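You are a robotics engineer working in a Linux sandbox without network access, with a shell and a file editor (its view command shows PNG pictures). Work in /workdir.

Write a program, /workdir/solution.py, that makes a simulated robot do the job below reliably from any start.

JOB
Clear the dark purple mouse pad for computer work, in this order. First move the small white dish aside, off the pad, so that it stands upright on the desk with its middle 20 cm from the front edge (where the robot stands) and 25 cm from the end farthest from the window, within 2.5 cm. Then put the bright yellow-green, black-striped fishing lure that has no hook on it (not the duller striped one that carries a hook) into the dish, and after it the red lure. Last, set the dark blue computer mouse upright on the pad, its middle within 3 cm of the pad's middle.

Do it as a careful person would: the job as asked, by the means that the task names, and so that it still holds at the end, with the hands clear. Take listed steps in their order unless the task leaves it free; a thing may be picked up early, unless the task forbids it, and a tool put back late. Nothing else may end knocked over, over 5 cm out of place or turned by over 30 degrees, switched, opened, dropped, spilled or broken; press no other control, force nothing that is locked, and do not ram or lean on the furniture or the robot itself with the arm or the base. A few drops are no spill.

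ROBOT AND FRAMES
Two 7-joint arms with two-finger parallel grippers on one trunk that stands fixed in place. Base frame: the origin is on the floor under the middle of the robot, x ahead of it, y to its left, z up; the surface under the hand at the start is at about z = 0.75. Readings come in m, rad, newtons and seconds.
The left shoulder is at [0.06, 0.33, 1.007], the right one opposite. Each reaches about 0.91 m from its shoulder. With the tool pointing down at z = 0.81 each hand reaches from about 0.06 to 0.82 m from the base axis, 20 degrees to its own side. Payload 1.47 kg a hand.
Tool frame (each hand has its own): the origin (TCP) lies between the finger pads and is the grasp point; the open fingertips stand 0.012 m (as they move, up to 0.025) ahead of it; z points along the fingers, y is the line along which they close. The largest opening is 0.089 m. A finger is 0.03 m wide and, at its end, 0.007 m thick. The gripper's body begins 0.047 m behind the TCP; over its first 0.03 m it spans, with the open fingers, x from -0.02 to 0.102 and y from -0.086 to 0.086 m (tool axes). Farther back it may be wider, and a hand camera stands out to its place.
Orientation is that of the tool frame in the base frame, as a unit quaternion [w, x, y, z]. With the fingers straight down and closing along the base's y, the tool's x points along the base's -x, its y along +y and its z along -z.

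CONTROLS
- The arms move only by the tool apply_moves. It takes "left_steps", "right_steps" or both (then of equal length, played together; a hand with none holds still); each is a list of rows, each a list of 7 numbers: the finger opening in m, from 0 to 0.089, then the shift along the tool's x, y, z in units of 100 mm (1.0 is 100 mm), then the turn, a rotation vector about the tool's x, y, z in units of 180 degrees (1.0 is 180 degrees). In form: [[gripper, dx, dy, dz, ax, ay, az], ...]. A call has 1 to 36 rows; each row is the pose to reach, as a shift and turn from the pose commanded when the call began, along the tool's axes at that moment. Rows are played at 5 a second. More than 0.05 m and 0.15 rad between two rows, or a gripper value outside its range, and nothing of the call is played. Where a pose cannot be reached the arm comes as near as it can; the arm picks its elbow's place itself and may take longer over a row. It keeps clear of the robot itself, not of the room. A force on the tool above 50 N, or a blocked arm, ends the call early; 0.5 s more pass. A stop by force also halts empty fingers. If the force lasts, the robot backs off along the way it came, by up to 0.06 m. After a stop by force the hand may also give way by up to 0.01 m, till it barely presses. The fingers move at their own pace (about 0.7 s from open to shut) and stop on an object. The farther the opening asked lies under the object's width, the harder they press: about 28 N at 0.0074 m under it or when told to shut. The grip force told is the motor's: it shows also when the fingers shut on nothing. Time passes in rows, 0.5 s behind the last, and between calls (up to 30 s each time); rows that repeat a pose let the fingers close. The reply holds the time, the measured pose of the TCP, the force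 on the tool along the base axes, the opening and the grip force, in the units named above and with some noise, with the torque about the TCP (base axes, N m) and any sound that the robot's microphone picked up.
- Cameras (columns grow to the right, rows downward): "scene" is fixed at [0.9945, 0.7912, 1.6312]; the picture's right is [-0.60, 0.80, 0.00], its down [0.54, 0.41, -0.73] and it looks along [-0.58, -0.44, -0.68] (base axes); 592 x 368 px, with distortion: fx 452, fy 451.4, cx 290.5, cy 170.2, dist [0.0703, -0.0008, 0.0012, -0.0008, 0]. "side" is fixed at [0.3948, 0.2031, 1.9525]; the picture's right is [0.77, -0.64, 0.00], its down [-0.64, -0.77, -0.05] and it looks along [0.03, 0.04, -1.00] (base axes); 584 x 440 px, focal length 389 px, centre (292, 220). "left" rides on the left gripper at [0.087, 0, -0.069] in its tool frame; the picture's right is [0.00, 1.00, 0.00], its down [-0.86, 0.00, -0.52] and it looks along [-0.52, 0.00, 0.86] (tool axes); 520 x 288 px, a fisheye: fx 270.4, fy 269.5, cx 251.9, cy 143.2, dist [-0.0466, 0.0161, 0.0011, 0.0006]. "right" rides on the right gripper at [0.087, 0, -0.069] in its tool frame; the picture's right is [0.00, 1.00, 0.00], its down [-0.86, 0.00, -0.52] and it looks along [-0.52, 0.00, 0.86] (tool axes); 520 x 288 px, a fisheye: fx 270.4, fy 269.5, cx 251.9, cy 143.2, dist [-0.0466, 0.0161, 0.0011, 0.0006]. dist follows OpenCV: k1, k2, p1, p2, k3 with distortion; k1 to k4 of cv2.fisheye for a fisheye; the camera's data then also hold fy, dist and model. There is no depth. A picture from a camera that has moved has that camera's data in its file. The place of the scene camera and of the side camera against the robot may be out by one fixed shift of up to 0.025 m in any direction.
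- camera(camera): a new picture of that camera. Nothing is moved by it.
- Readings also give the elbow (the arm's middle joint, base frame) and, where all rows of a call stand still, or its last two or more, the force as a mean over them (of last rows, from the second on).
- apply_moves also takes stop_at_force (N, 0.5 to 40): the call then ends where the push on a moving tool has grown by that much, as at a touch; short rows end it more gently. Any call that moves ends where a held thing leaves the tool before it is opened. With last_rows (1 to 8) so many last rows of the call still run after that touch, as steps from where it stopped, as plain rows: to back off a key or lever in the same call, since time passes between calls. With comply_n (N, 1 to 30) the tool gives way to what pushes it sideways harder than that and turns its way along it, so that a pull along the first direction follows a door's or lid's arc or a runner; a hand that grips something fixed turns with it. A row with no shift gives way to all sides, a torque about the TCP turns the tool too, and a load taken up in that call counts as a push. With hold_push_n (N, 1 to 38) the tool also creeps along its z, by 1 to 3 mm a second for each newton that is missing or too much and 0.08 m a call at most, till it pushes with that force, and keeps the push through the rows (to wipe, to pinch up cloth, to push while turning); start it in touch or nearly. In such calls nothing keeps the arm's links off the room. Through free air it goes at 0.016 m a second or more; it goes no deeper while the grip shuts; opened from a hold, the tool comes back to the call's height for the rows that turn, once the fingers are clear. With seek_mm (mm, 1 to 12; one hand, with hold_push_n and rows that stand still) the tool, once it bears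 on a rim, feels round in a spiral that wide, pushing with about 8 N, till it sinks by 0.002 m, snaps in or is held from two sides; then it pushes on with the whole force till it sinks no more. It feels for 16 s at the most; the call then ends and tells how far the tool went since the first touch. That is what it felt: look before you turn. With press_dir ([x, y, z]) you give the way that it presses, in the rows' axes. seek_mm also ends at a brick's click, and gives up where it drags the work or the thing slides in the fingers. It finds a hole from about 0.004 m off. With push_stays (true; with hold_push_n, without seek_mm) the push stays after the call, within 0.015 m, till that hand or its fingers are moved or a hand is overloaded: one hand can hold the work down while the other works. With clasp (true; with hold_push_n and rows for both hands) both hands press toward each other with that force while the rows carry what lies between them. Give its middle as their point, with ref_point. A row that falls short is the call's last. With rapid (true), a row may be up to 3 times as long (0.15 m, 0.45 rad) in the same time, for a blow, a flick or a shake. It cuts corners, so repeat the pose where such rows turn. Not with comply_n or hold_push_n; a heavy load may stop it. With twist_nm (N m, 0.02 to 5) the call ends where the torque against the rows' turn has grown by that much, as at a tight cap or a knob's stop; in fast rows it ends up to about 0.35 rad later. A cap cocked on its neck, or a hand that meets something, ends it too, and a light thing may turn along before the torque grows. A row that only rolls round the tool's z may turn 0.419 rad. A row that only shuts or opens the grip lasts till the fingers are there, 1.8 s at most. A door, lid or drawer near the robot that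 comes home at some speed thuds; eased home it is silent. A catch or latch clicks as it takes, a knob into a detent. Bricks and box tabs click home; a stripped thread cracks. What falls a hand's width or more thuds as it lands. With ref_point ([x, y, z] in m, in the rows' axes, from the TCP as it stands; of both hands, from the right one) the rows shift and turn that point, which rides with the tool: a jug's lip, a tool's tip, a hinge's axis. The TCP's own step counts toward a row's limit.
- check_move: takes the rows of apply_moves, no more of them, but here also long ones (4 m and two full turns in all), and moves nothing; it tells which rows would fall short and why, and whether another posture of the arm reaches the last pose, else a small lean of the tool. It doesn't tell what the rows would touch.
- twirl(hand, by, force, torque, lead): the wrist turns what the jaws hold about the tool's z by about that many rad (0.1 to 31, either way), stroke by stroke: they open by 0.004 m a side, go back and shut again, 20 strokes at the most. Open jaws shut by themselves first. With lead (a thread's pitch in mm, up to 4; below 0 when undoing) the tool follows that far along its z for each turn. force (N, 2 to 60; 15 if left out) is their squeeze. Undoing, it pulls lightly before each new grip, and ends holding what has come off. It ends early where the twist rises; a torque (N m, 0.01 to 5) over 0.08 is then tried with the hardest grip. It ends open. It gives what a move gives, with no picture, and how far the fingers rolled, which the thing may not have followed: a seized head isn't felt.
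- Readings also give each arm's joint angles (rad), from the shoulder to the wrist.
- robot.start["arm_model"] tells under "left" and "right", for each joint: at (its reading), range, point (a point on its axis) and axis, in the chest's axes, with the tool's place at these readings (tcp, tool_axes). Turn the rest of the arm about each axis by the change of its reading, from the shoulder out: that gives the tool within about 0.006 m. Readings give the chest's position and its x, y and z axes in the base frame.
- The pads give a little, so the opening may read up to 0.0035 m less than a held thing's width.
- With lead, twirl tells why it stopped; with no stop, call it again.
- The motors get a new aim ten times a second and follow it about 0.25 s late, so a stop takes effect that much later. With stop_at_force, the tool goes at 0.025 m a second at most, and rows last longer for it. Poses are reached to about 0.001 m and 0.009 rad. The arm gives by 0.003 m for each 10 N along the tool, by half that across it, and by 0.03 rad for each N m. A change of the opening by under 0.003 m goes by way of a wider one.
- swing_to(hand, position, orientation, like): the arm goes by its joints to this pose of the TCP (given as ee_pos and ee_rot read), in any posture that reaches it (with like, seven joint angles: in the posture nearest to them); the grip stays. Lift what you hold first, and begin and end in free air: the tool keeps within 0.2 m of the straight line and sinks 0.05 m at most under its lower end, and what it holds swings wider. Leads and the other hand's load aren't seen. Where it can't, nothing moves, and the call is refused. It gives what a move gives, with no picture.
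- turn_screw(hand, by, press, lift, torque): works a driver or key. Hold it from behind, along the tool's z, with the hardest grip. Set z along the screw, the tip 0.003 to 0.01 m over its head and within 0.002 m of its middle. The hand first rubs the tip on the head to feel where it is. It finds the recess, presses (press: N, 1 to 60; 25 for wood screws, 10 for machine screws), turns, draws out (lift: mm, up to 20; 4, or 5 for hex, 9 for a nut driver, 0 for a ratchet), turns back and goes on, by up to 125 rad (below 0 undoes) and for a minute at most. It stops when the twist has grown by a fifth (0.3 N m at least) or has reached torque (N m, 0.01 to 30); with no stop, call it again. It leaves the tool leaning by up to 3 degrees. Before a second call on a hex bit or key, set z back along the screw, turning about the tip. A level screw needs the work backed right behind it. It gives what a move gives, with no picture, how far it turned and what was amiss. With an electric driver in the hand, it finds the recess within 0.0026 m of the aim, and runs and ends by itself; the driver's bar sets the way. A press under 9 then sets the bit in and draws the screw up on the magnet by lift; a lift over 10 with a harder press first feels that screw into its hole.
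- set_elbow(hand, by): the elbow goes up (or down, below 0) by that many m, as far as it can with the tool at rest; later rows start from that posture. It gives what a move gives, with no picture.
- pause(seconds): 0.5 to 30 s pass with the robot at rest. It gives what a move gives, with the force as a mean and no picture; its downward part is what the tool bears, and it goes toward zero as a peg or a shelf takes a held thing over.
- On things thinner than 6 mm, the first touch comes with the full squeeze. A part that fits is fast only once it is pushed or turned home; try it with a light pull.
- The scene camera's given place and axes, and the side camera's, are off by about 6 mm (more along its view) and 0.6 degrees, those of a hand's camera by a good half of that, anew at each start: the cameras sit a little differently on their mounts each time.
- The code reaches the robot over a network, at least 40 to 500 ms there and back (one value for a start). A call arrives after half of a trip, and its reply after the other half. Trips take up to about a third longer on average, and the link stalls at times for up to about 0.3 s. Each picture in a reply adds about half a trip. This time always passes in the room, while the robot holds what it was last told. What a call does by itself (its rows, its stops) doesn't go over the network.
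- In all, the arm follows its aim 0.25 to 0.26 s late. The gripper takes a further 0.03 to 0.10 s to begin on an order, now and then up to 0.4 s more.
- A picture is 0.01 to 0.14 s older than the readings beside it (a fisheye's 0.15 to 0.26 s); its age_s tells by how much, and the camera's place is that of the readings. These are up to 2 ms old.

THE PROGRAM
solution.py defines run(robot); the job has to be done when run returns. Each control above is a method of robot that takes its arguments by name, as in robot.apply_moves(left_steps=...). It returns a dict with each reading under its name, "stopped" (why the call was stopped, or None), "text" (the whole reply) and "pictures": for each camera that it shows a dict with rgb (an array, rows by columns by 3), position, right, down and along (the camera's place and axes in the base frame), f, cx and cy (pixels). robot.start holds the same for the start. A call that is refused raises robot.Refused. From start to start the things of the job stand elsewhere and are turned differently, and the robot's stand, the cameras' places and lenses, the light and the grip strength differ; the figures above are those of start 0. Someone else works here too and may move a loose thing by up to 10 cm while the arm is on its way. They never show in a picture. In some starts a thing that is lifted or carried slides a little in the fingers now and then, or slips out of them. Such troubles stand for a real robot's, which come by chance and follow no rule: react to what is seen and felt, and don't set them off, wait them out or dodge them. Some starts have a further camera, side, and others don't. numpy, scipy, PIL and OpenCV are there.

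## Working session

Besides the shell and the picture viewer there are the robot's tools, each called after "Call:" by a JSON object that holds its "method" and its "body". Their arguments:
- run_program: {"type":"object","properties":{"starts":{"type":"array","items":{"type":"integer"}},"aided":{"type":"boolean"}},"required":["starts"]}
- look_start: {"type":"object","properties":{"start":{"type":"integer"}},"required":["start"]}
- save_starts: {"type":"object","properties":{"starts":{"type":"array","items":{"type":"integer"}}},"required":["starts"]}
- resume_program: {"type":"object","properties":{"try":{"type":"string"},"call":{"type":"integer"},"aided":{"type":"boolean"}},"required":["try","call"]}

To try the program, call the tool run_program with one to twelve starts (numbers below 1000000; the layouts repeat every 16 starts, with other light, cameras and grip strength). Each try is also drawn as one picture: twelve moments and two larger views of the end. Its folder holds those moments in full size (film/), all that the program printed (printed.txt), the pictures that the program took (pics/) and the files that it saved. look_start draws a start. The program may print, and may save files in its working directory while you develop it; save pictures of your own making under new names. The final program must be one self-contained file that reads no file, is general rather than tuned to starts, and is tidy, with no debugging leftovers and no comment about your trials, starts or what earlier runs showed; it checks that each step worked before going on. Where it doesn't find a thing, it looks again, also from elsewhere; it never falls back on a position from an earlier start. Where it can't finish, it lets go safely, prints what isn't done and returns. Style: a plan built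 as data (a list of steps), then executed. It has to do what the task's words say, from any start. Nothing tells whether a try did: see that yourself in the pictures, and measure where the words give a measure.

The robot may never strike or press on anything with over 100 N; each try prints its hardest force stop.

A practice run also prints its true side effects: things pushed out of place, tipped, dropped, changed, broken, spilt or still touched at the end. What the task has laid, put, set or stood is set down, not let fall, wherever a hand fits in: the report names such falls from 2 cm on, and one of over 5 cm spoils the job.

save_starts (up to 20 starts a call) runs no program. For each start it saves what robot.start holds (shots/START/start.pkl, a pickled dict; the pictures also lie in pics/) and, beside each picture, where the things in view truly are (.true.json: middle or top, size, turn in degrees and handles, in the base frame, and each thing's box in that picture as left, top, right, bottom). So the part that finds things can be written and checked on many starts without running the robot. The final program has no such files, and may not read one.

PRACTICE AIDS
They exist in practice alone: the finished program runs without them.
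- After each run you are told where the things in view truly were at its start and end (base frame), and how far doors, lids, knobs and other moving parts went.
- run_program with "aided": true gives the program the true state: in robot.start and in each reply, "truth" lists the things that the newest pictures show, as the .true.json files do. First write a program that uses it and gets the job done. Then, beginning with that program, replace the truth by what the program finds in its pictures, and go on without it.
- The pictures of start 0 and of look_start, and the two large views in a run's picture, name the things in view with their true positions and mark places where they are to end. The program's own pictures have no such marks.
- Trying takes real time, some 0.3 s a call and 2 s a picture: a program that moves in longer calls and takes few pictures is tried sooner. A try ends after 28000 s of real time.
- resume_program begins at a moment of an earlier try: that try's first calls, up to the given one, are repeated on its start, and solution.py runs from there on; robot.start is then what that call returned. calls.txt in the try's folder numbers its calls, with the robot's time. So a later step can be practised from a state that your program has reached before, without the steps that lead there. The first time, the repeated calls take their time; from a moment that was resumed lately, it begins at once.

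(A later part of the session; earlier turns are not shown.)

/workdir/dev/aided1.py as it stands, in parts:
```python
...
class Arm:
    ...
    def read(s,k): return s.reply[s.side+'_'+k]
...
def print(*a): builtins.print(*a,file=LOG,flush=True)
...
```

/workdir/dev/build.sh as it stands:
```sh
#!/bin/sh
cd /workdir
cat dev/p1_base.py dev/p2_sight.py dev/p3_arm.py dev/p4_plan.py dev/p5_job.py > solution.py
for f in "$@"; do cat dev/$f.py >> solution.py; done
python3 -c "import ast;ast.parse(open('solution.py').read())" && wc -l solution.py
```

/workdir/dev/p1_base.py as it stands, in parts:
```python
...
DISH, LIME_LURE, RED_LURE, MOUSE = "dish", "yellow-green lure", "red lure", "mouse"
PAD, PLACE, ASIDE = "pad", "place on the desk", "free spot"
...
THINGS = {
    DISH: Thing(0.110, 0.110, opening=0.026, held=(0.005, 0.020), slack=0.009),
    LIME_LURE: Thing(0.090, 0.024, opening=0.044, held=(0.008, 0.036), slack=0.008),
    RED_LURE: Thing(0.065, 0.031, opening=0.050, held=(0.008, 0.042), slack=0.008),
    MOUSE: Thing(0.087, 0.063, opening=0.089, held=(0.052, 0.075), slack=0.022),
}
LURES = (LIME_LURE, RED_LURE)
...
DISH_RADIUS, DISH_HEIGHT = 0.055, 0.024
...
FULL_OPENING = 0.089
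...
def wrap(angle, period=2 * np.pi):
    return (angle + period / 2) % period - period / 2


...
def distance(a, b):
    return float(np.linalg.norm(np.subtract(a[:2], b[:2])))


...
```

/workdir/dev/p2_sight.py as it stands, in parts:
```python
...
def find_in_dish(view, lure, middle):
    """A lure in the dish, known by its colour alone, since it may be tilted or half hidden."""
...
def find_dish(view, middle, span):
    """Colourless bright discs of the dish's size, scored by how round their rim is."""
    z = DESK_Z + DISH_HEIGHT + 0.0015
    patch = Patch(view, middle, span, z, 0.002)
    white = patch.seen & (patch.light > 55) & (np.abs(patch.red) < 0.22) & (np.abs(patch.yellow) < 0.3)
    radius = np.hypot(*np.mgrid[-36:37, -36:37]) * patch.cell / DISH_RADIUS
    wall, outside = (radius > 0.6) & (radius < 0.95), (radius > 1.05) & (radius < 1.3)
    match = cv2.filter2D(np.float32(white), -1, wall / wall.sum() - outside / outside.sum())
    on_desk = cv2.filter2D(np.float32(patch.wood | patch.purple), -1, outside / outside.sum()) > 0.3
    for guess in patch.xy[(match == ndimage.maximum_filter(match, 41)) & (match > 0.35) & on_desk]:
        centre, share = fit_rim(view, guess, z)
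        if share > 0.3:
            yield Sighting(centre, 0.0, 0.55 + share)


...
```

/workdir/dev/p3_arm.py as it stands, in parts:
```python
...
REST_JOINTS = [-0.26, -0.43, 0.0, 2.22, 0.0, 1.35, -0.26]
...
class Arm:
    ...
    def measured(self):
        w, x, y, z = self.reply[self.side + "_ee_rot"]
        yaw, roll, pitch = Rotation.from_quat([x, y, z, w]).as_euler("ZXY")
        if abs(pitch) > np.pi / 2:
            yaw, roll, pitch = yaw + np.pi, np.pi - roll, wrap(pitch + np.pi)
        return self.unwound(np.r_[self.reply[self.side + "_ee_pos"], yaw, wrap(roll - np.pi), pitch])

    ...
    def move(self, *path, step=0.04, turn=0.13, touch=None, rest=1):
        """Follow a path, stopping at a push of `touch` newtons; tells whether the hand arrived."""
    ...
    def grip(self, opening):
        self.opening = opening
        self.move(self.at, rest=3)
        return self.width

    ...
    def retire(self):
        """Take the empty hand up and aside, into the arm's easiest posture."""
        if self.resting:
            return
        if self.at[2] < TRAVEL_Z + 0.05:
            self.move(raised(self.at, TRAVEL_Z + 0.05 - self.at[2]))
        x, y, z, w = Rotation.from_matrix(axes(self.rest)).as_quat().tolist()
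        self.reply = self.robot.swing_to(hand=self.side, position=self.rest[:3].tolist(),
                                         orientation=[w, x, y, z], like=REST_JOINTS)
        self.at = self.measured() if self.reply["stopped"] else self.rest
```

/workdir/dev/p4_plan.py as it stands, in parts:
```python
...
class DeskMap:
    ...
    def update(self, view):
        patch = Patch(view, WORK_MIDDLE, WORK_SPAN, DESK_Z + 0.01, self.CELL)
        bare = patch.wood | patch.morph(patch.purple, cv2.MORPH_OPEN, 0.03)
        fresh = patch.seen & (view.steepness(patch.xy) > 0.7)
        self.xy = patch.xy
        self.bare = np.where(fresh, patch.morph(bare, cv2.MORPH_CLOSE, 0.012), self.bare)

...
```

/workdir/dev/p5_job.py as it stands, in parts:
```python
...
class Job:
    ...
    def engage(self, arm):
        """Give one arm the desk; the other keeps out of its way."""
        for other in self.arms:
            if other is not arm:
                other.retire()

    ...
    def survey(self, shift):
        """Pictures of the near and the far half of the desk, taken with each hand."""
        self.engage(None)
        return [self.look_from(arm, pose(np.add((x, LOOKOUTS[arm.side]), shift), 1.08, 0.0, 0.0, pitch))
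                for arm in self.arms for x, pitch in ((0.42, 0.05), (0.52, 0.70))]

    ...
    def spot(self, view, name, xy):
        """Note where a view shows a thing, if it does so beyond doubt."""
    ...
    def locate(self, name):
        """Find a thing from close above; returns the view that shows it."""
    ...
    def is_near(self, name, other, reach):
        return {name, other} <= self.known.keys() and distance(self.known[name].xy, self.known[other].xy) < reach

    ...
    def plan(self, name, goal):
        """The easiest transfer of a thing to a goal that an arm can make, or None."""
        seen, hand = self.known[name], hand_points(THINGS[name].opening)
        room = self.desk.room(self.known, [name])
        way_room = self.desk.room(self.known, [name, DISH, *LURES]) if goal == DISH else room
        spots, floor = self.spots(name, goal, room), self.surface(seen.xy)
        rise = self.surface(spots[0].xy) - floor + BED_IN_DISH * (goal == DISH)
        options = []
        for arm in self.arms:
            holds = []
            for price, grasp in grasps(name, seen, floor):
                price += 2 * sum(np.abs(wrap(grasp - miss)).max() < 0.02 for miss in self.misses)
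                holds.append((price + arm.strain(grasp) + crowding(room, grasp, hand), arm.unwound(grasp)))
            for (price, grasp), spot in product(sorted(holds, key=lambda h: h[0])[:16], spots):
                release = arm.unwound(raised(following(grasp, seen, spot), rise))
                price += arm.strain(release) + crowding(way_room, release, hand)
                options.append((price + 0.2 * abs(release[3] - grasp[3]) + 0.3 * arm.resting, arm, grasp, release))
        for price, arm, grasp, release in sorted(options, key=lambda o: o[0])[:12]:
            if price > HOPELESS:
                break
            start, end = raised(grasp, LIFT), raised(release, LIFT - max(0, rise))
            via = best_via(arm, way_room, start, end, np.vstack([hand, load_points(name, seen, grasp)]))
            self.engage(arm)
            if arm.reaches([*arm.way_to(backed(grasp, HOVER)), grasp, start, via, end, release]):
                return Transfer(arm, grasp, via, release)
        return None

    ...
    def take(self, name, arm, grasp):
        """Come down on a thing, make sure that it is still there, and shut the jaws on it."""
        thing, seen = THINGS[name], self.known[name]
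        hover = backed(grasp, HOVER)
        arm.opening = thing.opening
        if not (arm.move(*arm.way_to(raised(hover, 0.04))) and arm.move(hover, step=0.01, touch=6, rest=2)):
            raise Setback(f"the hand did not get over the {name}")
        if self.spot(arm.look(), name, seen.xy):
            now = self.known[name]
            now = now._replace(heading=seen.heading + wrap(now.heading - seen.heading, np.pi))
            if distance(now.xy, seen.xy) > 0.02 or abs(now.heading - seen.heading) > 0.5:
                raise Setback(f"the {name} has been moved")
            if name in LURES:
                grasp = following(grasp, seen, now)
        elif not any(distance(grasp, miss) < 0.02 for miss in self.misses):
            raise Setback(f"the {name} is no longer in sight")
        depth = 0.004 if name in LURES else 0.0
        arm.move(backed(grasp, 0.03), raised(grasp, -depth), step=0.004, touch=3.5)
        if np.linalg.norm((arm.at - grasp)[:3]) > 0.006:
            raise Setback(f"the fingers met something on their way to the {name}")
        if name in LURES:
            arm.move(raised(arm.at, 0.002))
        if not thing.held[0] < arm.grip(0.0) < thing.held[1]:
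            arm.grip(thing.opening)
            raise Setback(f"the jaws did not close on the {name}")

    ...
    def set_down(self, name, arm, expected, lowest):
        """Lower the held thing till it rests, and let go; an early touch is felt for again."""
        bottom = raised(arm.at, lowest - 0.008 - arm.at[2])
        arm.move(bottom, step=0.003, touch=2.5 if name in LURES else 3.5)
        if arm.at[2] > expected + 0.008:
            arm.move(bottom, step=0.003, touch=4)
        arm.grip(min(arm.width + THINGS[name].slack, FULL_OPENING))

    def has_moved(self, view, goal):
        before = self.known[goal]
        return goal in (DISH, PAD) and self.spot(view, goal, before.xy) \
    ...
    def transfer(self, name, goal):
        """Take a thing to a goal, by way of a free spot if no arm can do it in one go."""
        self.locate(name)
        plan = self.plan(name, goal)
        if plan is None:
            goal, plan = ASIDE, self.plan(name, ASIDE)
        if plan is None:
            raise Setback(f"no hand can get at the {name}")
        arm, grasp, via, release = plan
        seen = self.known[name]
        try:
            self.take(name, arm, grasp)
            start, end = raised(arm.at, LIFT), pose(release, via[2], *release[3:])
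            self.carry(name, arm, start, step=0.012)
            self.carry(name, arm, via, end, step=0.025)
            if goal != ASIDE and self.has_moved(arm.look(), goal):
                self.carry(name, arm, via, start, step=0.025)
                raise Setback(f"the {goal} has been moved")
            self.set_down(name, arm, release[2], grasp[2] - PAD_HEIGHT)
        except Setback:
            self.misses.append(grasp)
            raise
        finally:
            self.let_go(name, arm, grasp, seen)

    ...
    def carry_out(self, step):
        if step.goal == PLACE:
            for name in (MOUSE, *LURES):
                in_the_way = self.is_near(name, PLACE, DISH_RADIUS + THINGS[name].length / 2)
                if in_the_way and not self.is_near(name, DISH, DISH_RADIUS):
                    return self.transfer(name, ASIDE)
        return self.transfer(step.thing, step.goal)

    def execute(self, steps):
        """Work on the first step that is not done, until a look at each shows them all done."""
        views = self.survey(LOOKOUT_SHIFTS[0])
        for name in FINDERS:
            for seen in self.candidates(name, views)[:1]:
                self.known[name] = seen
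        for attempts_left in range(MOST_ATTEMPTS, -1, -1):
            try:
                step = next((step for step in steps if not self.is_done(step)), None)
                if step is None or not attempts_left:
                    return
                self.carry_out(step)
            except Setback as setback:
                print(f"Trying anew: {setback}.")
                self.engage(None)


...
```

View /workdir/dev/a.png

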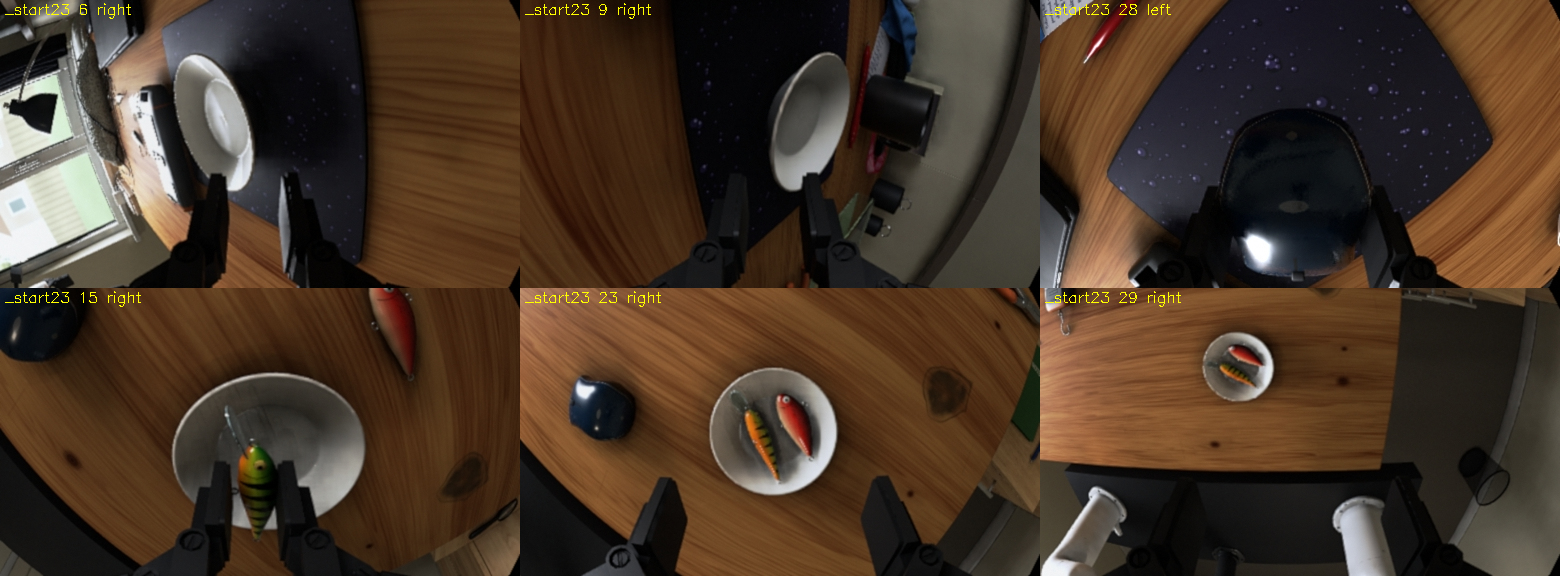

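```bash
cd /workdir && python3 - <<'E'
def sub(f,pairs):
    s=open(f).read()
    for a,b in pairs:
        assert s.count(a)==1,(f,a)
        s=s.replace(a,b)
    open(f,'w').write(s)
sub('dev/p2_sight.py',[('''    for guess in patch.xy[(match == ndimage.maximum_filter(match, 41)) & (match > 0.35) & on_desk]:
''','''    peaks = (match == ndimage.maximum_filter(match, 41)) & (match > 0.35) & on_desk
    for guess in [middle, *patch.xy[peaks]]:
''')])
sub('dev/p3_arm.py',[('''        self.reply = self.robot.swing_to(hand=self.side, position=self.rest[:3].tolist(),
                                         orientation=[w, x, y, z], like=REST_JOINTS)
        self.at = self.measured() if self.reply["stopped"] else self.rest
''','''        try:
            self.reply = self.robot.swing_to(hand=self.side, position=self.rest[:3].tolist(),
                                             orientation=[w, x, y, z], like=REST_JOINTS)
            self.at = self.measured() if self.reply["stopped"] else self.rest
        except self.robot.Refused:
            self.move(self.rest)
''')])
sub('dev/p5_job.py',[
('''price += 2 * sum(np.abs(wrap(grasp - miss)).max() < 0.02 for miss in self.misses)''','''price += 2 * sum(np.abs(wrap(grasp - miss)).max() < 0.02 for _, miss in self.misses)'''),
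('''        elif not any(distance(grasp, miss) < 0.02 for miss in self.misses):''','''        elif not any(distance(seen.xy, xy) < 0.01 for xy, _ in self.misses):'''),
('''            self.misses.append(grasp)''','''            self.misses.append((seen.xy, grasp))'''),
('''        arm.move(bottom, step=0.003, touch=2.5 if name in LURES else 3.5)
        if arm.at[2] > expected + 0.008:
            arm.move(bottom, step=0.003, touch=4)
        arm.grip(min(arm.width + THINGS[name].slack, FULL_OPENING))
''','''        try:
            arm.move(bottom, step=0.003, touch=2.5 if name in LURES else 3.5)
            if arm.at[2] > expected + 0.008:
                arm.move(bottom, step=0.003, touch=4)
        finally:
            arm.grip(min(arm.width + THINGS[name].slack, FULL_OPENING))
'''),
('''        self.locate(name)
        plan = self.plan(name, goal)''','''        plan = self.plan(name, goal)'''),
('''        if step.goal == PLACE:
            for name in (MOUSE, *LURES):
                in_the_way = self.is_near(name, PLACE, DISH_RADIUS + THINGS[name].length / 2)
                if in_the_way and not self.is_near(name, DISH, DISH_RADIUS):
                    return self.transfer(name, ASIDE)
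        return self.transfer(step.thing, step.goal)
''','''        """Move a step's thing to its goal, or first what lies on the dish's place to a free spot."""
        view = self.locate(step.thing)
        if step.goal == PLACE:
            inside = {lure: seen for lure in LURES for seen in find_in_dish(view, lure, self.known[DISH].xy)}
            self.known.update(inside)
            for name in (MOUSE, *LURES):
                if name not in inside and self.is_near(name, PLACE, DISH_RADIUS + THINGS[name].length / 2):
                    self.locate(name)
                    return self.transfer(name, ASIDE)
        return self.transfer(step.thing, step.goal)
'''),
('''            try:
                step = next(''','''            try:
                self.engage(None)
                step = next('''),
('''                print(f"Trying anew: {setback}.")
                self.engage(None)
''','''                print(f"Trying anew: {setback}.")
'''),
])
E
dev/build.sh tail
cat > dev/summ.py <<'E'
import sys,glob,re
for f in sorted(glob.glob(f'/workdir/runs/{sys.argv[1]}*/log.txt')):
    print('==',f.split('/')[-2]); L=open(f).read().splitlines()
    for l in L:
        if l.startswith('PLAN'):
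            m=re.findall(r"'(.*?)'",l)
            print(' ',l.split('(')[0][5:], *( [m[0][0],m[1],'->',' '.join(m[3].split()[3:4]),m[4]] if m else []))
        elif 'STOP' in l or 'SHORT' in l or 'check:' in l or 'Error' in l or l.startswith('calls'): print(l[:170])
        elif 'set down' in l: print('    ',l.strip()[4:])
        elif 'carried' in l and int(float(l.split('tilt ')[1].split()[0]))>6: print('    ',l.strip()[:70])
        elif ' err ' in l and int(l.split('err ')[1])>11: print('    ',l.strip())
E
```

```text
908 solution.py
```

Call:
{"method": "run_program", "body": {"starts": [24,25,26,27,28,29,30,31], "aided": true}}

```text
start 24: the program ran to its end; ended at 250 s after 132 calls; force stops 0; side effects: none; picture: runs/012_start24/film.png
truly, at the start (base frame, m): trinket dish middle [0.71, 0.105, 0.765], turned -90.0 degrees; desk front top [0.335, 0.27, 0.75], turned -90.0 degrees; lime lure middle [0.424, 0.188, 0.756], turned 158.0 degrees; red lure middle [0.594, -0.246, 0.756], turned 109.0 degrees; computer mouse middle [0.349, 0.065, 0.769], turned 153.0 degrees; mouse pad middle [0.71, 0.105, 0.751], turned -91.0 degrees; pliers middle [0.743, -0.252, 0.758], turned -82.0 degrees; tackle box catch middle [0.802, -0.24, 0.779], turned to -0.0 degrees (shut 0.0, open 30.0); scroll wheel middle [0.338, 0.044, 0.771], turned to 0.0 degrees (shut 0.0, open 360.0); scale hook middle [0.531, 0.267, 0.757], turned to -0.1 degrees (shut -100.0, open 100.0); scale ring middle [0.557, 0.266, 0.764], turned to 15.1 degrees (shut -100.0, open 100.0); load stem middle [0.568, 0.266, 0.764], slid to -0.0 (shut -0.001, open 0.006); small sinker middle [0.83, -0.265, 0.762], turned -90.0 degrees; large sinker middle [0.827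, -0.312, 0.765], turned -90.0 degrees; battery lid middle [0.6, 0.265, 0.778], turned to -0.0 degrees (shut 0.0, open 120.0); tackle box lid middle [0.874, -0.24, 0.788], turned to -0.0 degrees (shut 0.0, open 115.0)
truly, at the end (base frame, m): trinket dish middle [0.401, -0.103, 0.762], turned -54.0 degrees; desk front top [0.335, 0.27, 0.75], turned -90.0 degrees; lime lure middle [0.397, -0.083, 0.768], turned 166.0 degrees; red lure middle [0.402, -0.103, 0.764], turned 139.0 degrees; computer mouse middle [0.71, 0.109, 0.771], turned 120.0 degrees; mouse pad middle [0.71, 0.105, 0.751], turned -91.0 degrees; scale hook middle [0.531, 0.267, 0.757], turned to -0.1 degrees (shut -100.0, open 100.0); battery lid middle [0.6, 0.265, 0.778], turned to -0.0 degrees (shut 0.0, open 120.0); shad lure middle [0.634, 0.481, 0.757], turned -99.0 degrees; scale power button middle [0.649, 0.282, 0.78], slid to -0.0 (shut 0.0, open 0.002); scale zero button middle [0.648, 0.265, 0.78], slid to -0.0 (shut 0.0, open 0.002); scale unit button middle [0.648, 0.247, 0.78], slid to -0.0 (shut 0.0, open 0.002); small link pack middle [0.667, 0.415, 0.754], turned -77.0 degrees; fish scale middle [0.655, 0.265, 0.764], turned -91.0 degrees; link pack lid middle [0.703, 0.421, 0.76], turned to -0.0 degrees (shut 0.0, open 170.0); treble hook middle [0.73, 0.501, 0.758], turned -88.0 degrees
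truly, parts that move: tackle box catch turns from 0 (shut) to 30 (open) degrees: -0 at the start, -0 to -0 on the way, -0 at the end; scroll wheel turns from 0 (shut) to 360 (open) degrees: 0 at the start, 0 to 0 on the way, 0 at the end; scale hook turns from -100 (shut) to 100 (open) degrees: -0.1 at the start, -0.1 to -0.1 on the way, -0.1 at the end; scale ring turns from -100 (shut) to 100 (open) degrees: 15.1 at the start, 15.1 to 15.1 on the way, 15.1 at the end; load stem slides from -1 (shut) to 6 (open) mm: -0 at the start, -0 to -0 on the way, -0 at the end; battery lid turns from 0 (shut) to 120 (open) degrees: -0 at the start, -0 to -0 on the way, -0 at the end; tackle box lid turns from 0 (shut) to 115 (open) degrees: -0 at the start, -0 to -0 on the way, -0 at the end; scale power button slides from 0 (shut) to 2 (open) mm: -0 at the start, -0 to -0 on the way, -0 at the end
dish -> place on the desk: done
yellow-green lure -> dish: done
red lure -> dish: done
mouse -> pad: done

start 25: the program ran to its end; ended at 220 s after 112 calls; force stops 0; side effects: none; picture: runs/012_start25/film.png
truly, at the start (base frame, m): trinket dish middle [0.71, 0.105, 0.765], turned -90.0 degrees; desk front top [0.335, 0.27, 0.75], turned -90.0 degrees; lime lure middle [0.336, 0.371, 0.756], turned -49.0 degrees; red lure middle [0.553, -0.184, 0.756], turned 28.0 degrees; computer mouse middle [0.25, 0.118, 0.769], turned 116.0 degrees; mouse pad middle [0.71, 0.105, 0.751], turned -91.0 degrees; scale hook middle [0.531, 0.267, 0.757], turned to -0.1 degrees (shut -100.0, open 100.0); battery lid middle [0.6, 0.265, 0.778], turned to -0.0 degrees (shut 0.0, open 120.0); scale zero button middle [0.648, 0.265, 0.78], slid to -0.0 (shut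 0.0, open 0.002); scale unit button middle [0.648, 0.247, 0.78], slid to -0.0 (shut 0.0, open 0.002); scale power button middle [0.649, 0.282, 0.78], slid to -0.0 (shut 0.0, open 0.002); fish scale middle [0.655, 0.265, 0.764], turned -91.0 degrees; treble hook middle [0.608, 0.446, 0.757], turned 175.0 degrees; pliers middle [0.743, -0.252, 0.758], turned -82.0 degrees; small link pack middle [0.667, 0.415, 0.754], turned -77.0 degrees; scroll wheel middle [0.228, 0.107, 0.771], turned to 0.0 degrees (shut 0.0, open 360.0)
truly, at the end (base frame, m): trinket dish middle [0.401, -0.1, 0.762], turned -75.0 degrees; desk front top [0.335, 0.27, 0.75], turned -90.0 degrees; lime lure middle [0.397, -0.101, 0.768], turned -42.0 degrees; red lure middle [0.413, -0.084, 0.764], turned -42.0 degrees; computer mouse middle [0.712, 0.108, 0.771], turned -134.0 degrees; mouse pad middle [0.71, 0.105, 0.751], turned -91.0 degrees; scale hook middle [0.531, 0.267, 0.757], turned to -0.1 degrees (shut -100.0, open 100.0); battery lid middle [0.6, 0.265, 0.778], turned to -0.0 degrees (shut 0.0, open 120.0); shad lure middle [0.634, 0.481, 0.757], turned -99.0 degrees; scale power button middle [0.649, 0.282, 0.78], slid to -0.0 (shut 0.0, open 0.002); scale zero button middle [0.648, 0.265, 0.78], slid to -0.0 (shut 0.0, open 0.002); scale unit button middle [0.648, 0.247, 0.78], slid to -0.0 (shut 0.0, open 0.002); small link pack middle [0.667, 0.415, 0.754], turned -77.0 degrees; fish scale middle [0.655, 0.265, 0.764], turned -91.0 degrees; link pack lid middle [0.703, 0.421, 0.76], turned to -0.0 degrees (shut 0.0, open 170.0)
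truly, parts that move: scale hook turns from -100 (shut) to 100 (open) degrees: -0.1 at the start, -0.1 to -0.1 on the way, -0.1 at the end; battery lid turns from 0 (shut) to 120 (open) degrees: -0 at the start, -0 to -0 on the way, -0 at the end; scale zero button slides from 0 (shut) to 2 (open) mm: -0 at the start, -0 to -0 on the way, -0 at the end; scale unit button slides from 0 (shut) to 2 (open) mm: -0 at the start, -0 to -0 on the way, -0 at the end; scale power button slides from 0 (shut) to 2 (open) mm: -0 at the start, -0 to -0 on the way, -0 at the end; scroll wheel turns from 0 (shut) to 360 (open) degrees: 0 at the start, 0 to 0 on the way, 0 at the end; tackle box catch turns from 0 (shut) to 30 (open) degrees: -0 at the start, -0 to -0 on the way, -0 at the end; link pack lid turns from 0 (shut) to 170 (open) degrees: -0 at the start, -0 to -0 on the way, -0 at the end
dish -> place on the desk: done
yellow-green lure -> dish: done
red lure -> dish: done
mouse -> pad: done

start 26: the program ran to its end; ended at 207 s after 109 calls; force stops 0; side effects: none; picture: runs/012_start26/film.png
truly, at the start (base frame, m): trinket dish middle [0.71, 0.105, 0.765], turned -90.0 degrees; desk front top [0.335, 0.27, 0.75], turned -90.0 degrees; lime lure middle [0.259, 0.272, 0.756], turned -50.0 degrees; red lure middle [0.663, -0.121, 0.756], turned -152.0 degrees; computer mouse middle [0.311, 0.145, 0.769], turned -166.0 degrees; mouse pad middle [0.71, 0.105, 0.751], turned -91.0 degrees; scroll wheel middle [0.317, 0.121, 0.771], turned to 0.0 degrees (shut 0.0, open 360.0); scale hook middle [0.531, 0.267, 0.757], turned to -0.1 degrees (shut -100.0, open 100.0); pliers middle [0.743, -0.252, 0.758], turned -82.0 degrees;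 battery lid middle [0.6, 0.265, 0.778], turned to -0.0 degrees (shut 0.0, open 120.0); scale unit button middle [0.648, 0.247, 0.78], slid to -0.0 (shut 0.0, open 0.002); scale zero button middle [0.648, 0.265, 0.78], slid to -0.0 (shut 0.0, open 0.002); tackle box catch middle [0.802, -0.24, 0.779], turned to -0.0 degrees (shut 0.0, open 30.0); scale power button middle [0.649, 0.282, 0.78], slid to -0.0 (shut 0.0, open 0.002); fish scale middle [0.655, 0.265, 0.764], turned -91.0 degrees; treble hook middle [0.608, 0.446, 0.757], turned 175.0 degrees
truly, at the end (base frame, m): trinket dish middle [0.411, -0.102, 0.762], turned -75.0 degrees; desk front top [0.335, 0.27, 0.75], turned -90.0 degrees; lime lure middle [0.401, -0.094, 0.769], turned -121.0 degrees; red lure middle [0.426, -0.117, 0.765], turned -124.0 degrees; computer mouse middle [0.713, 0.104, 0.771], turned -136.0 degrees; mouse pad middle [0.71, 0.105, 0.751], turned -91.0 degrees; scale hook middle [0.531, 0.267, 0.757], turned to -0.1 degrees (shut -100.0, open 100.0); battery lid middle [0.6, 0.265, 0.778], turned to -0.0 degrees (shut 0.0, open 120.0); shad lure middle [0.634, 0.481, 0.757], turned -99.0 degrees; scale power button middle [0.649, 0.282, 0.78], slid to -0.0 (shut 0.0, open 0.002); scale zero button middle [0.648, 0.265, 0.78], slid to -0.0 (shut 0.0, open 0.002); scale unit button middle [0.648, 0.247, 0.78], slid to -0.0 (shut 0.0, open 0.002); small link pack middle [0.667, 0.415, 0.754], turned -77.0 degrees; fish scale middle [0.655, 0.265, 0.764], turned -91.0 degrees; link pack lid middle [0.703, 0.421, 0.76], turned to -0.0 degrees (shut 0.0, open 170.0); treble hook middle [0.73, 0.501, 0.758], turned -88.0 degrees
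truly, parts that move: scroll wheel turns from 0 (shut) to 360 (open) degrees: 0 at the start, 0 to 0 on the way, 0 at the end; scale hook turns from -100 (shut) to 100 (open) degrees: -0.1 at the start, -0.1 to -0.1 on the way, -0.1 at the end; battery lid turns from 0 (shut) to 120 (open) degrees: -0 at the start, -0 to -0 on the way, -0 at the end; scale unit button slides from 0 (shut) to 2 (open) mm: -0 at the start, -0 to -0 on the way, -0 at the end; scale zero button slides from 0 (shut) to 2 (open) mm: -0 at the start, -0 to -0 on the way, -0 at the end; tackle box catch turns from 0 (shut) to 30 (open) degrees: -0 at the start, -0 to -0 on the way, -0 at the end; scale power button slides from 0 (shut) to 2 (open) mm: -0 at the start, -0 to -0 on the way, -0 at the end; link pack lid turns from 0 (shut) to 170 (open) degrees: -0 at the start, -0 to -0 on the way, -0 at the end
dish -> place on the desk: done
yellow-green lure -> dish: done
red lure -> dish: done
mouse -> pad: done

start 27: the program ran to its end; ended at 540 s after 315 calls; force stops 0; side effects: none; picture: runs/012_start27/film.png
truly, at the start (base frame, m): trinket dish middle [0.76, 0.105, 0.765], turned -90.0 degrees; desk front top [0.385, 0.27, 0.75], turned -90.0 degrees; lime lure middle [0.287, 0.348, 0.756], turned 79.0 degrees; red lure middle [0.579, -0.108, 0.756], turned 148.0 degrees; computer mouse middle [0.455, 0.197, 0.769], turned 83.0 degrees; mouse pad middle [0.76, 0.105, 0.751], turned -91.0 degrees; scroll wheel middle [0.431, 0.2, 0.771], turned to 0.0 degrees (shut 0.0, open 360.0); scale hook middle [0.581, 0.267, 0.757], turned to -0.1 degrees (shut -100.0, open 100.0); battery lid middle [0.65, 0.265, 0.778], turned to -0.0 degrees (shut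 0.0, open 120.0); scale power button middle [0.699, 0.282, 0.78], slid to -0.0 (shut 0.0, open 0.002); scale zero button middle [0.698, 0.265, 0.78], slid to -0.0 (shut 0.0, open 0.002); scale unit button middle [0.698, 0.247, 0.78], slid to -0.0 (shut 0.0, open 0.002); fish scale middle [0.705, 0.265, 0.764], turned -91.0 degrees; treble hook middle [0.658, 0.446, 0.757], turned 175.0 degrees; treble hook middle [0.651, 0.496, 0.757], turned 170.0 degrees; small link pack middle [0.717, 0.415, 0.754], turned -77.0 degrees
truly, at the end (base frame, m): trinket dish middle [0.445, -0.104, 0.762], turned -121.0 degrees; desk front top [0.385, 0.27, 0.75], turned -90.0 degrees; lime lure middle [0.439, -0.092, 0.769], turned 162.0 degrees; red lure middle [0.438, -0.123, 0.765], turned 172.0 degrees; computer mouse middle [0.455, 0.197, 0.769], turned 83.0 degrees; mouse pad middle [0.76, 0.105, 0.751], turned -91.0 degrees; scroll wheel middle [0.431, 0.2, 0.771], turned to 0.0 degrees (shut 0.0, open 360.0); scale hook middle [0.581, 0.267, 0.757], turned to -0.1 degrees (shut -100.0, open 100.0); treble hook middle [0.658, 0.446, 0.757], turned 175.0 degrees; battery lid middle [0.65, 0.265, 0.778], turned to -0.0 degrees (shut 0.0, open 120.0); shad lure middle [0.684, 0.481, 0.757], turned -99.0 degrees; scale power button middle [0.699, 0.282, 0.78], slid to -0.0 (shut 0.0, open 0.002); scale zero button middle [0.698, 0.265, 0.78], slid to -0.0 (shut 0.0, open 0.002); scale unit button middle [0.698, 0.247, 0.78], slid to -0.0 (shut 0.0, open 0.002); small link pack middle [0.717, 0.415, 0.754], turned -77.0 degrees; fish scale middle [0.705, 0.265, 0.764], turned -91.0 degrees
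truly, parts that move: scroll wheel turns from 0 (shut) to 360 (open) degrees: 0 at the start, 0 to 0 on the way, 0 at the end; scale hook turns from -100 (shut) to 100 (open) degrees: -0.1 at the start, -0.1 to -0.1 on the way, -0.1 at the end; battery lid turns from 0 (shut) to 120 (open) degrees: -0 at the start, -0 to -0 on the way, -0 at the end; scale power button slides from 0 (shut) to 2 (open) mm: -0 at the start, -0 to -0 on the way, -0 at the end; scale zero button slides from 0 (shut) to 2 (open) mm: -0 at the start, -0 to -0 on the way, -0 at the end; scale unit button slides from 0 (shut) to 2 (open) mm: -0 at the start, -0 to -0 on the way, -0 at the end; scale ring turns from -100 (shut) to 100 (open) degrees: 15.1 at the start, 15.1 to 15.1 on the way, 15.1 at the end; load stem slides from -1 (shut) to 6 (open) mm: -0 at the start, -0 to -0 on the way, -0 at the end
Trying anew: the dish is no longer in sight.
Trying anew: the jaws did not close on the yellow-green lure.
Trying anew: the jaws did not close on the yellow-green lure.
Trying anew: the jaws did not close on the yellow-green lure.
Trying anew: the jaws did not close on the yellow-green lure.
Trying anew: the jaws did not close on the yellow-green lure.
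Trying anew: the jaws did not close on the yellow-green lure.
Trying anew: the jaws did not close on the yellow-green lure.
Trying anew: the jaws did not close on the yellow-green lure.
Trying anew: the jaws did not close on the yellow-green lure.
Trying anew: stopped in row 4 (right hand): the held thing left the tool; the commanded pose is now the measured one.
Trying anew: stopped in row 3 (left hand): the held thing left the tool; the commanded pose is now the measured one.
Trying anew: stopped in row 2 (left hand): the held thing left the tool; the commanded pose is now the measured one.
dish -> place on the desk: done
yellow-green lure -> dish: done
red lure -> dish: done
mouse -> pad: NOT DONE

start 28: the program ran to its end; ended at 193 s after 110 calls; force stops 0; side effects: none; picture: runs/012_start28/film.png
truly, at the start (base frame, m): trinket dish middle [0.76, 0.105, 0.765], turned -90.0 degrees; desk front top [0.385, 0.27, 0.75], turned -90.0 degrees; lime lure middle [0.355, 0.246, 0.756], turned 18.0 degrees; red lure middle [0.641, -0.08, 0.756], turned -22.0 degrees; computer mouse middle [0.359, 0.108, 0.769], turned 130.0 degrees; mouse pad middle [0.76, 0.105, 0.751], turned -91.0 degrees; scale hook middle [0.581, 0.267, 0.757], turned to -0.1 degrees (shut -100.0, open 100.0); battery lid middle [0.65, 0.265, 0.778], turned to -0.0 degrees (shut 0.0, open 120.0); scroll wheel middle [0.341, 0.092, 0.771], turned to 0.0 degrees (shut 0.0, open 360.0); scale zero button middle [0.698, 0.265, 0.78], slid to -0.0 (shut 0.0, open 0.002); scale unit button middle [0.698, 0.247, 0.78], slid to -0.0 (shut 0.0, open 0.002); scale power button middle [0.699, 0.282, 0.78], slid to -0.0 (shut 0.0, open 0.002); fish scale middle [0.705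, 0.265, 0.764], turned -91.0 degrees; small link pack middle [0.717, 0.415, 0.754], turned -77.0 degrees; shad lure middle [0.684, 0.481, 0.757], turned -99.0 degrees; link pack lid middle [0.753, 0.421, 0.76], turned to -0.0 degrees (shut 0.0, open 170.0)
truly, at the end (base frame, m): trinket dish middle [0.456, -0.092, 0.762], turned -117.0 degrees; desk front top [0.385, 0.27, 0.75], turned -90.0 degrees; lime lure middle [0.458, -0.104, 0.769], turned 17.0 degrees; red lure middle [0.452, -0.068, 0.766], turned 30.0 degrees; computer mouse middle [0.763, 0.107, 0.771], turned 89.0 degrees; mouse pad middle [0.76, 0.105, 0.751], turned -91.0 degrees; scale hook middle [0.581, 0.267, 0.757], turned to -0.1 degrees (shut -100.0, open 100.0); treble hook middle [0.658, 0.446, 0.757], turned 175.0 degrees; treble hook middle [0.651, 0.496, 0.757], turned 170.0 degrees; battery lid middle [0.65, 0.265, 0.778], turned to -0.0 degrees (shut 0.0, open 120.0); split ring middle [0.672, 0.445, 0.756], turned 175.0 degrees; split ring middle [0.665, 0.494, 0.756], turned 170.0 degrees; shad lure middle [0.684, 0.481, 0.757], turned -99.0 degrees; scale power button middle [0.699, 0.282, 0.78], slid to -0.0 (shut 0.0, open 0.002); scale zero button middle [0.698, 0.265, 0.78], slid to -0.0 (shut 0.0, open 0.002); scale unit button middle [0.698, 0.247, 0.78], slid to -0.0 (shut 0.0, open 0.002)
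truly, parts that move: scale hook turns from -100 (shut) to 100 (open) degrees: -0.1 at the start, -0.1 to -0.1 on the way, -0.1 at the end; battery lid turns from 0 (shut) to 120 (open) degrees: -0 at the start, -0 to -0 on the way, -0 at the end; scroll wheel turns from 0 (shut) to 360 (open) degrees: 0 at the start, 0 to 0 on the way, -0 at the end; scale zero button slides from 0 (shut) to 2 (open) mm: -0 at the start, -0 to -0 on the way, -0 at the end; scale unit button slides from 0 (shut) to 2 (open) mm: -0 at the start, -0 to -0 on the way, -0 at the end; scale power button slides from 0 (shut) to 2 (open) mm: -0 at the start, -0 to -0 on the way, -0 at the end; link pack lid turns from 0 (shut) to 170 (open) degrees: -0 at the start, -0 to -0 on the way, -0 at the end; scale ring turns from -100 (shut) to 100 (open) degrees: 15.1 at the start, 15.1 to 15.1 on the way, 15.1 at the end
dish -> place on the desk: done
yellow-green lure -> dish: done
red lure -> dish: done
mouse -> pad: done

start 29: the program ran to its end; ended at 337 s after 176 calls; force stops 0; side effects: none; picture: runs/012_start29/film.png
truly, at the start (base frame, m): trinket dish middle [0.71, 0.105, 0.765], turned -90.0 degrees; desk front top [0.335, 0.27, 0.75], turned -90.0 degrees; lime lure middle [0.388, 0.48, 0.756], turned 143.0 degrees; red lure middle [0.715, -0.078, 0.756], turned -177.0 degrees; computer mouse middle [0.34, 0.08, 0.769], turned 61.0 degrees; mouse pad middle [0.71, 0.105, 0.751], turned -91.0 degrees; scale hook middle [0.531, 0.267, 0.757], turned to -0.1 degrees (shut -100.0, open 100.0); battery lid middle [0.6, 0.265, 0.778], turned to -0.0 degrees (shut 0.0, open 120.0); scale power button middle [0.649, 0.282, 0.78], slid to -0.0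 (shut 0.0, open 0.002); scale zero button middle [0.648, 0.265, 0.78], slid to -0.0 (shut 0.0, open 0.002); scale unit button middle [0.648, 0.247, 0.78], slid to -0.0 (shut 0.0, open 0.002); scroll wheel middle [0.319, 0.091, 0.771], turned to 0.0 degrees (shut 0.0, open 360.0); fish scale middle [0.655, 0.265, 0.764], turned -91.0 degrees; small link pack middle [0.667, 0.415, 0.754], turned -77.0 degrees; shad lure middle [0.634, 0.481, 0.757], turned -99.0 degrees; link pack lid middle [0.703, 0.421, 0.76], turned to -0.0 degrees (shut 0.0, open 170.0)
truly, at the end (base frame, m): trinket dish middle [0.4, -0.108, 0.762], turned -93.0 degrees; desk front top [0.335, 0.27, 0.75], turned -90.0 degrees; lime lure middle [0.406, -0.096, 0.769], turned 162.0 degrees; red lure middle [0.394, -0.115, 0.764], turned 152.0 degrees; computer mouse middle [0.711, 0.107, 0.771], turned 60.0 degrees; mouse pad middle [0.71, 0.106, 0.751], turned -90.0 degrees; scale hook middle [0.531, 0.267, 0.757], turned to -0.1 degrees (shut -100.0, open 100.0); battery lid middle [0.6, 0.265, 0.778], turned to -0.0 degrees (shut 0.0, open 120.0); shad lure middle [0.634, 0.481, 0.757], turned -99.0 degrees; scale power button middle [0.649, 0.282, 0.78], slid to -0.0 (shut 0.0, open 0.002); scale zero button middle [0.648, 0.265, 0.78], slid to -0.0 (shut 0.0, open 0.002); scale unit button middle [0.648, 0.247, 0.78], slid to -0.0 (shut 0.0, open 0.002); small link pack middle [0.667, 0.415, 0.754], turned -77.0 degrees; fish scale middle [0.655, 0.265, 0.764], turned -91.0 degrees; link pack lid middle [0.703, 0.421, 0.76], turned to -0.0 degrees (shut 0.0, open 170.0); treble hook middle [0.73, 0.501, 0.758], turned -88.0 degrees
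truly, parts that move: scale hook turns from -100 (shut) to 100 (open) degrees: -0.1 at the start, -0.1 to -0.1 on the way, -0.1 at the end; battery lid turns from 0 (shut) to 120 (open) degrees: -0 at the start, -0 to -0 on the way, -0 at the end; scale power button slides from 0 (shut) to 2 (open) mm: -0 at the start, -0 to -0 on the way, -0 at the end; scale zero button slides from 0 (shut) to 2 (open) mm: -0 at the start, -0 to -0 on the way, -0 at the end; scale unit button slides from 0 (shut) to 2 (open) mm: -0 at the start, -0 to -0 on the way, -0 at the end; scroll wheel turns from 0 (shut) to 360 (open) degrees: 0 at the start, 0 to 0 on the way, 0 at the end; link pack lid turns from 0 (shut) to 170 (open) degrees: -0 at the start, -0 to -0 on the way, -0 at the end; scale ring turns from -100 (shut) to 100 (open) degrees: 15.1 at the start, 15.1 to 15.1 on the way, 15.1 at the end
Trying anew: stopped in row 9 (right hand): the held thing left the tool; the commanded pose is now the measured one.
Trying anew: the dish is no longer in sight.
Trying anew: stopped in row 12 (left hand): the held thing left the tool; the commanded pose is now the measured one.
dish -> place on the desk: done
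yellow-green lure -> dish: done
red lure -> dish: done
mouse -> pad: done

start 30: the program ran to its end; ended at 203 s after 111 calls; force stops 0; side effects: none; picture: runs/012_start30/film.png
truly, at the start (base frame, m): trinket dish middle [0.76, 0.055, 0.765], turned -90.0 degrees; desk front top [0.385, 0.22, 0.75], turned -90.0 degrees; lime lure middle [0.342, 0.409, 0.756], turned 174.0 degrees; red lure middle [0.598, -0.211, 0.756], turned -138.0 degrees; computer mouse middle [0.377, 0.036, 0.769], turned 58.0 degrees; mouse pad middle [0.76, 0.055, 0.751], turned -91.0 degrees; scroll wheel middle [0.357, 0.049, 0.771], turned to 0.0 degrees (shut 0.0, open 360.0); scale hook middle [0.581, 0.217, 0.757], turned to -0.1 degrees (shut -100.0, open 100.0); battery lid middle [0.65, 0.215, 0.778], turned to -0.0 degrees (shut 0.0, open 120.0); scale unit button middle [0.698, 0.197, 0.78], slid to -0.0 (shut 0.0, open 0.002); scale zero button middle [0.698, 0.215, 0.78], slid to -0.0 (shut 0.0, open 0.002); scale power button middle [0.699, 0.232, 0.78], slid to -0.0 (shut 0.0, open 0.002); fish scale middle [0.705, 0.215, 0.764], turned -91.0 degrees
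truly, at the end (base frame, m): trinket dish middle [0.453, -0.15, 0.762], turned -92.0 degrees; desk front top [0.385, 0.22, 0.75], turned -90.0 degrees; lime lure middle [0.467, -0.129, 0.769], turned 179.0 degrees; red lure middle [0.444, -0.16, 0.764], turned 161.0 degrees; computer mouse middle [0.764, 0.059, 0.771], turned 63.0 degrees; mouse pad middle [0.76, 0.055, 0.751], turned -91.0 degrees; scale hook middle [0.581, 0.217, 0.757], turned to -0.1 degrees (shut -100.0, open 100.0); shad lure middle [0.684, 0.431, 0.757], turned -99.0 degrees; battery lid middle [0.65, 0.215, 0.778], turned to -0.0 degrees (shut 0.0, open 120.0); scale power button middle [0.699, 0.232, 0.78], slid to -0.0 (shut 0.0, open 0.002); small link pack middle [0.717, 0.365, 0.754], turned -77.0 degrees
truly, parts that move: scroll wheel turns from 0 (shut) to 360 (open) degrees: 0 at the start, 0 to 0 on the way, -0 at the end; scale hook turns from -100 (shut) to 100 (open) degrees: -0.1 at the start, -0.1 to -0.1 on the way, -0.1 at the end; battery lid turns from 0 (shut) to 120 (open) degrees: -0 at the start, -0 to -0 on the way, -0 at the end; scale unit button slides from 0 (shut) to 2 (open) mm: -0 at the start, -0 to -0 on the way, -0 at the end; scale zero button slides from 0 (shut) to 2 (open) mm: -0 at the start, -0 to -0 on the way, -0 at the end; scale power button slides from 0 (shut) to 2 (open) mm: -0 at the start, -0 to -0 on the way, -0 at the end; link pack lid turns from 0 (shut) to 170 (open) degrees: -0 at the start, -0 to -0 on the way, -0 at the end; scale ring turns from -100 (shut) to 100 (open) degrees: 15.1 at the start, 15.1 to 15.1 on the way, 15.1 at the end
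dish -> place on the desk: done
yellow-green lure -> dish: done
red lure -> dish: done
mouse -> pad: done

start 31: the program ran to its end; ended at 193 s after 107 calls; force stops 0; side effects: none; picture: runs/012_start31/film.png
truly, at the start (base frame, m): trinket dish middle [0.71, 0.105, 0.765], turned -90.0 degrees; desk front top [0.335, 0.27, 0.75], turned -90.0 degrees; lime lure middle [0.309, 0.213, 0.756], turned -80.0 degrees; red lure middle [0.61, -0.071, 0.756], turned -24.0 degrees; computer mouse middle [0.404, 0.111, 0.769], turned -21.0 degrees; mouse pad middle [0.71, 0.105, 0.751], turned -91.0 degrees; scale hook middle [0.531, 0.267, 0.757], turned to -0.1 degrees (shut -100.0, open 100.0); battery lid middle [0.6, 0.265, 0.778], turned to -0.0 degrees (shut 0.0, open 120.0); scroll wheel middle [0.413, 0.133, 0.771], turned to 0.0 degrees (shut 0.0, open 360.0); scale power button middle [0.649, 0.282, 0.78], slid to -0.0 (shut 0.0, open 0.002); scale zero button middle [0.648, 0.265, 0.78], slid to -0.0 (shut 0.0, open 0.002); scale unit button middle [0.648, 0.247, 0.78], slid to -0.0 (shut 0.0, open 0.002); fish scale middle [0.655, 0.265, 0.764], turned -91.0 degrees; treble hook middle [0.608, 0.446, 0.757], turned 175.0 degrees; treble hook middle [0.601, 0.496, 0.757], turned 170.0 degrees; small link pack middle [0.667, 0.415, 0.754], turned -77.0 degrees
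truly, at the end (base frame, m): trinket dish middle [0.403, -0.101, 0.762], turned -71.0 degrees; desk front top [0.335, 0.27, 0.75], turned -90.0 degrees; lime lure middle [0.389, -0.093, 0.769], turned -112.0 degrees; red lure middle [0.422, -0.106, 0.765], turned 65.0 degrees; computer mouse middle [0.71, 0.104, 0.771], turned -46.0 degrees; mouse pad middle [0.71, 0.105, 0.751], turned -91.0 degrees; scale hook middle [0.531, 0.267, 0.757], turned to -0.1 degrees (shut -100.0, open 100.0); battery lid middle [0.6, 0.265, 0.778], turned to -0.0 degrees (shut 0.0, open 120.0); shad lure middle [0.634, 0.481, 0.757], turned -99.0 degrees; scale power button middle [0.649, 0.282, 0.78], slid to -0.0 (shut 0.0, open 0.002); scale zero button middle [0.648, 0.265, 0.78], slid to -0.0 (shut 0.0, open 0.002); scale unit button middle [0.648, 0.247, 0.78], slid to -0.0 (shut 0.0, open 0.002); small link pack middle [0.667, 0.415, 0.754], turned -77.0 degrees; fish scale middle [0.655, 0.265, 0.764], turned -91.0 degrees; link pack lid middle [0.703, 0.421, 0.76], turned to -0.0 degrees (shut 0.0, open 170.0); treble hook middle [0.73, 0.501, 0.758], turned -88.0 degrees
truly, parts that move: scale hook turns from -100 (shut) to 100 (open) degrees: -0.1 at the start, -0.1 to -0.1 on the way, -0.1 at the end; battery lid turns from 0 (shut) to 120 (open) degrees: -0 at the start, -0 to -0 on the way, -0 at the end; scroll wheel turns from 0 (shut) to 360 (open) degrees: 0 at the start, 0 to 0 on the way, 0 at the end; scale power button slides from 0 (shut) to 2 (open) mm: -0 at the start, -0 to -0 on the way, -0 at the end; scale zero button slides from 0 (shut) to 2 (open) mm: -0 at the start, -0 to -0 on the way, -0 at the end; scale unit button slides from 0 (shut) to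 2 (open) mm: -0 at the start, -0 to -0 on the way, -0 at the end; link pack lid turns from 0 (shut) to 170 (open) degrees: -0 at the start, -0 to -0 on the way, -0 at the end; load stem slides from -1 (shut) to 6 (open) mm: -0 at the start, -0 to -0 on the way, -0 at the end
dish -> place on the desk: done
yellow-green lure -> dish: done
red lure -> dish: done
mouse -> pad: done
```

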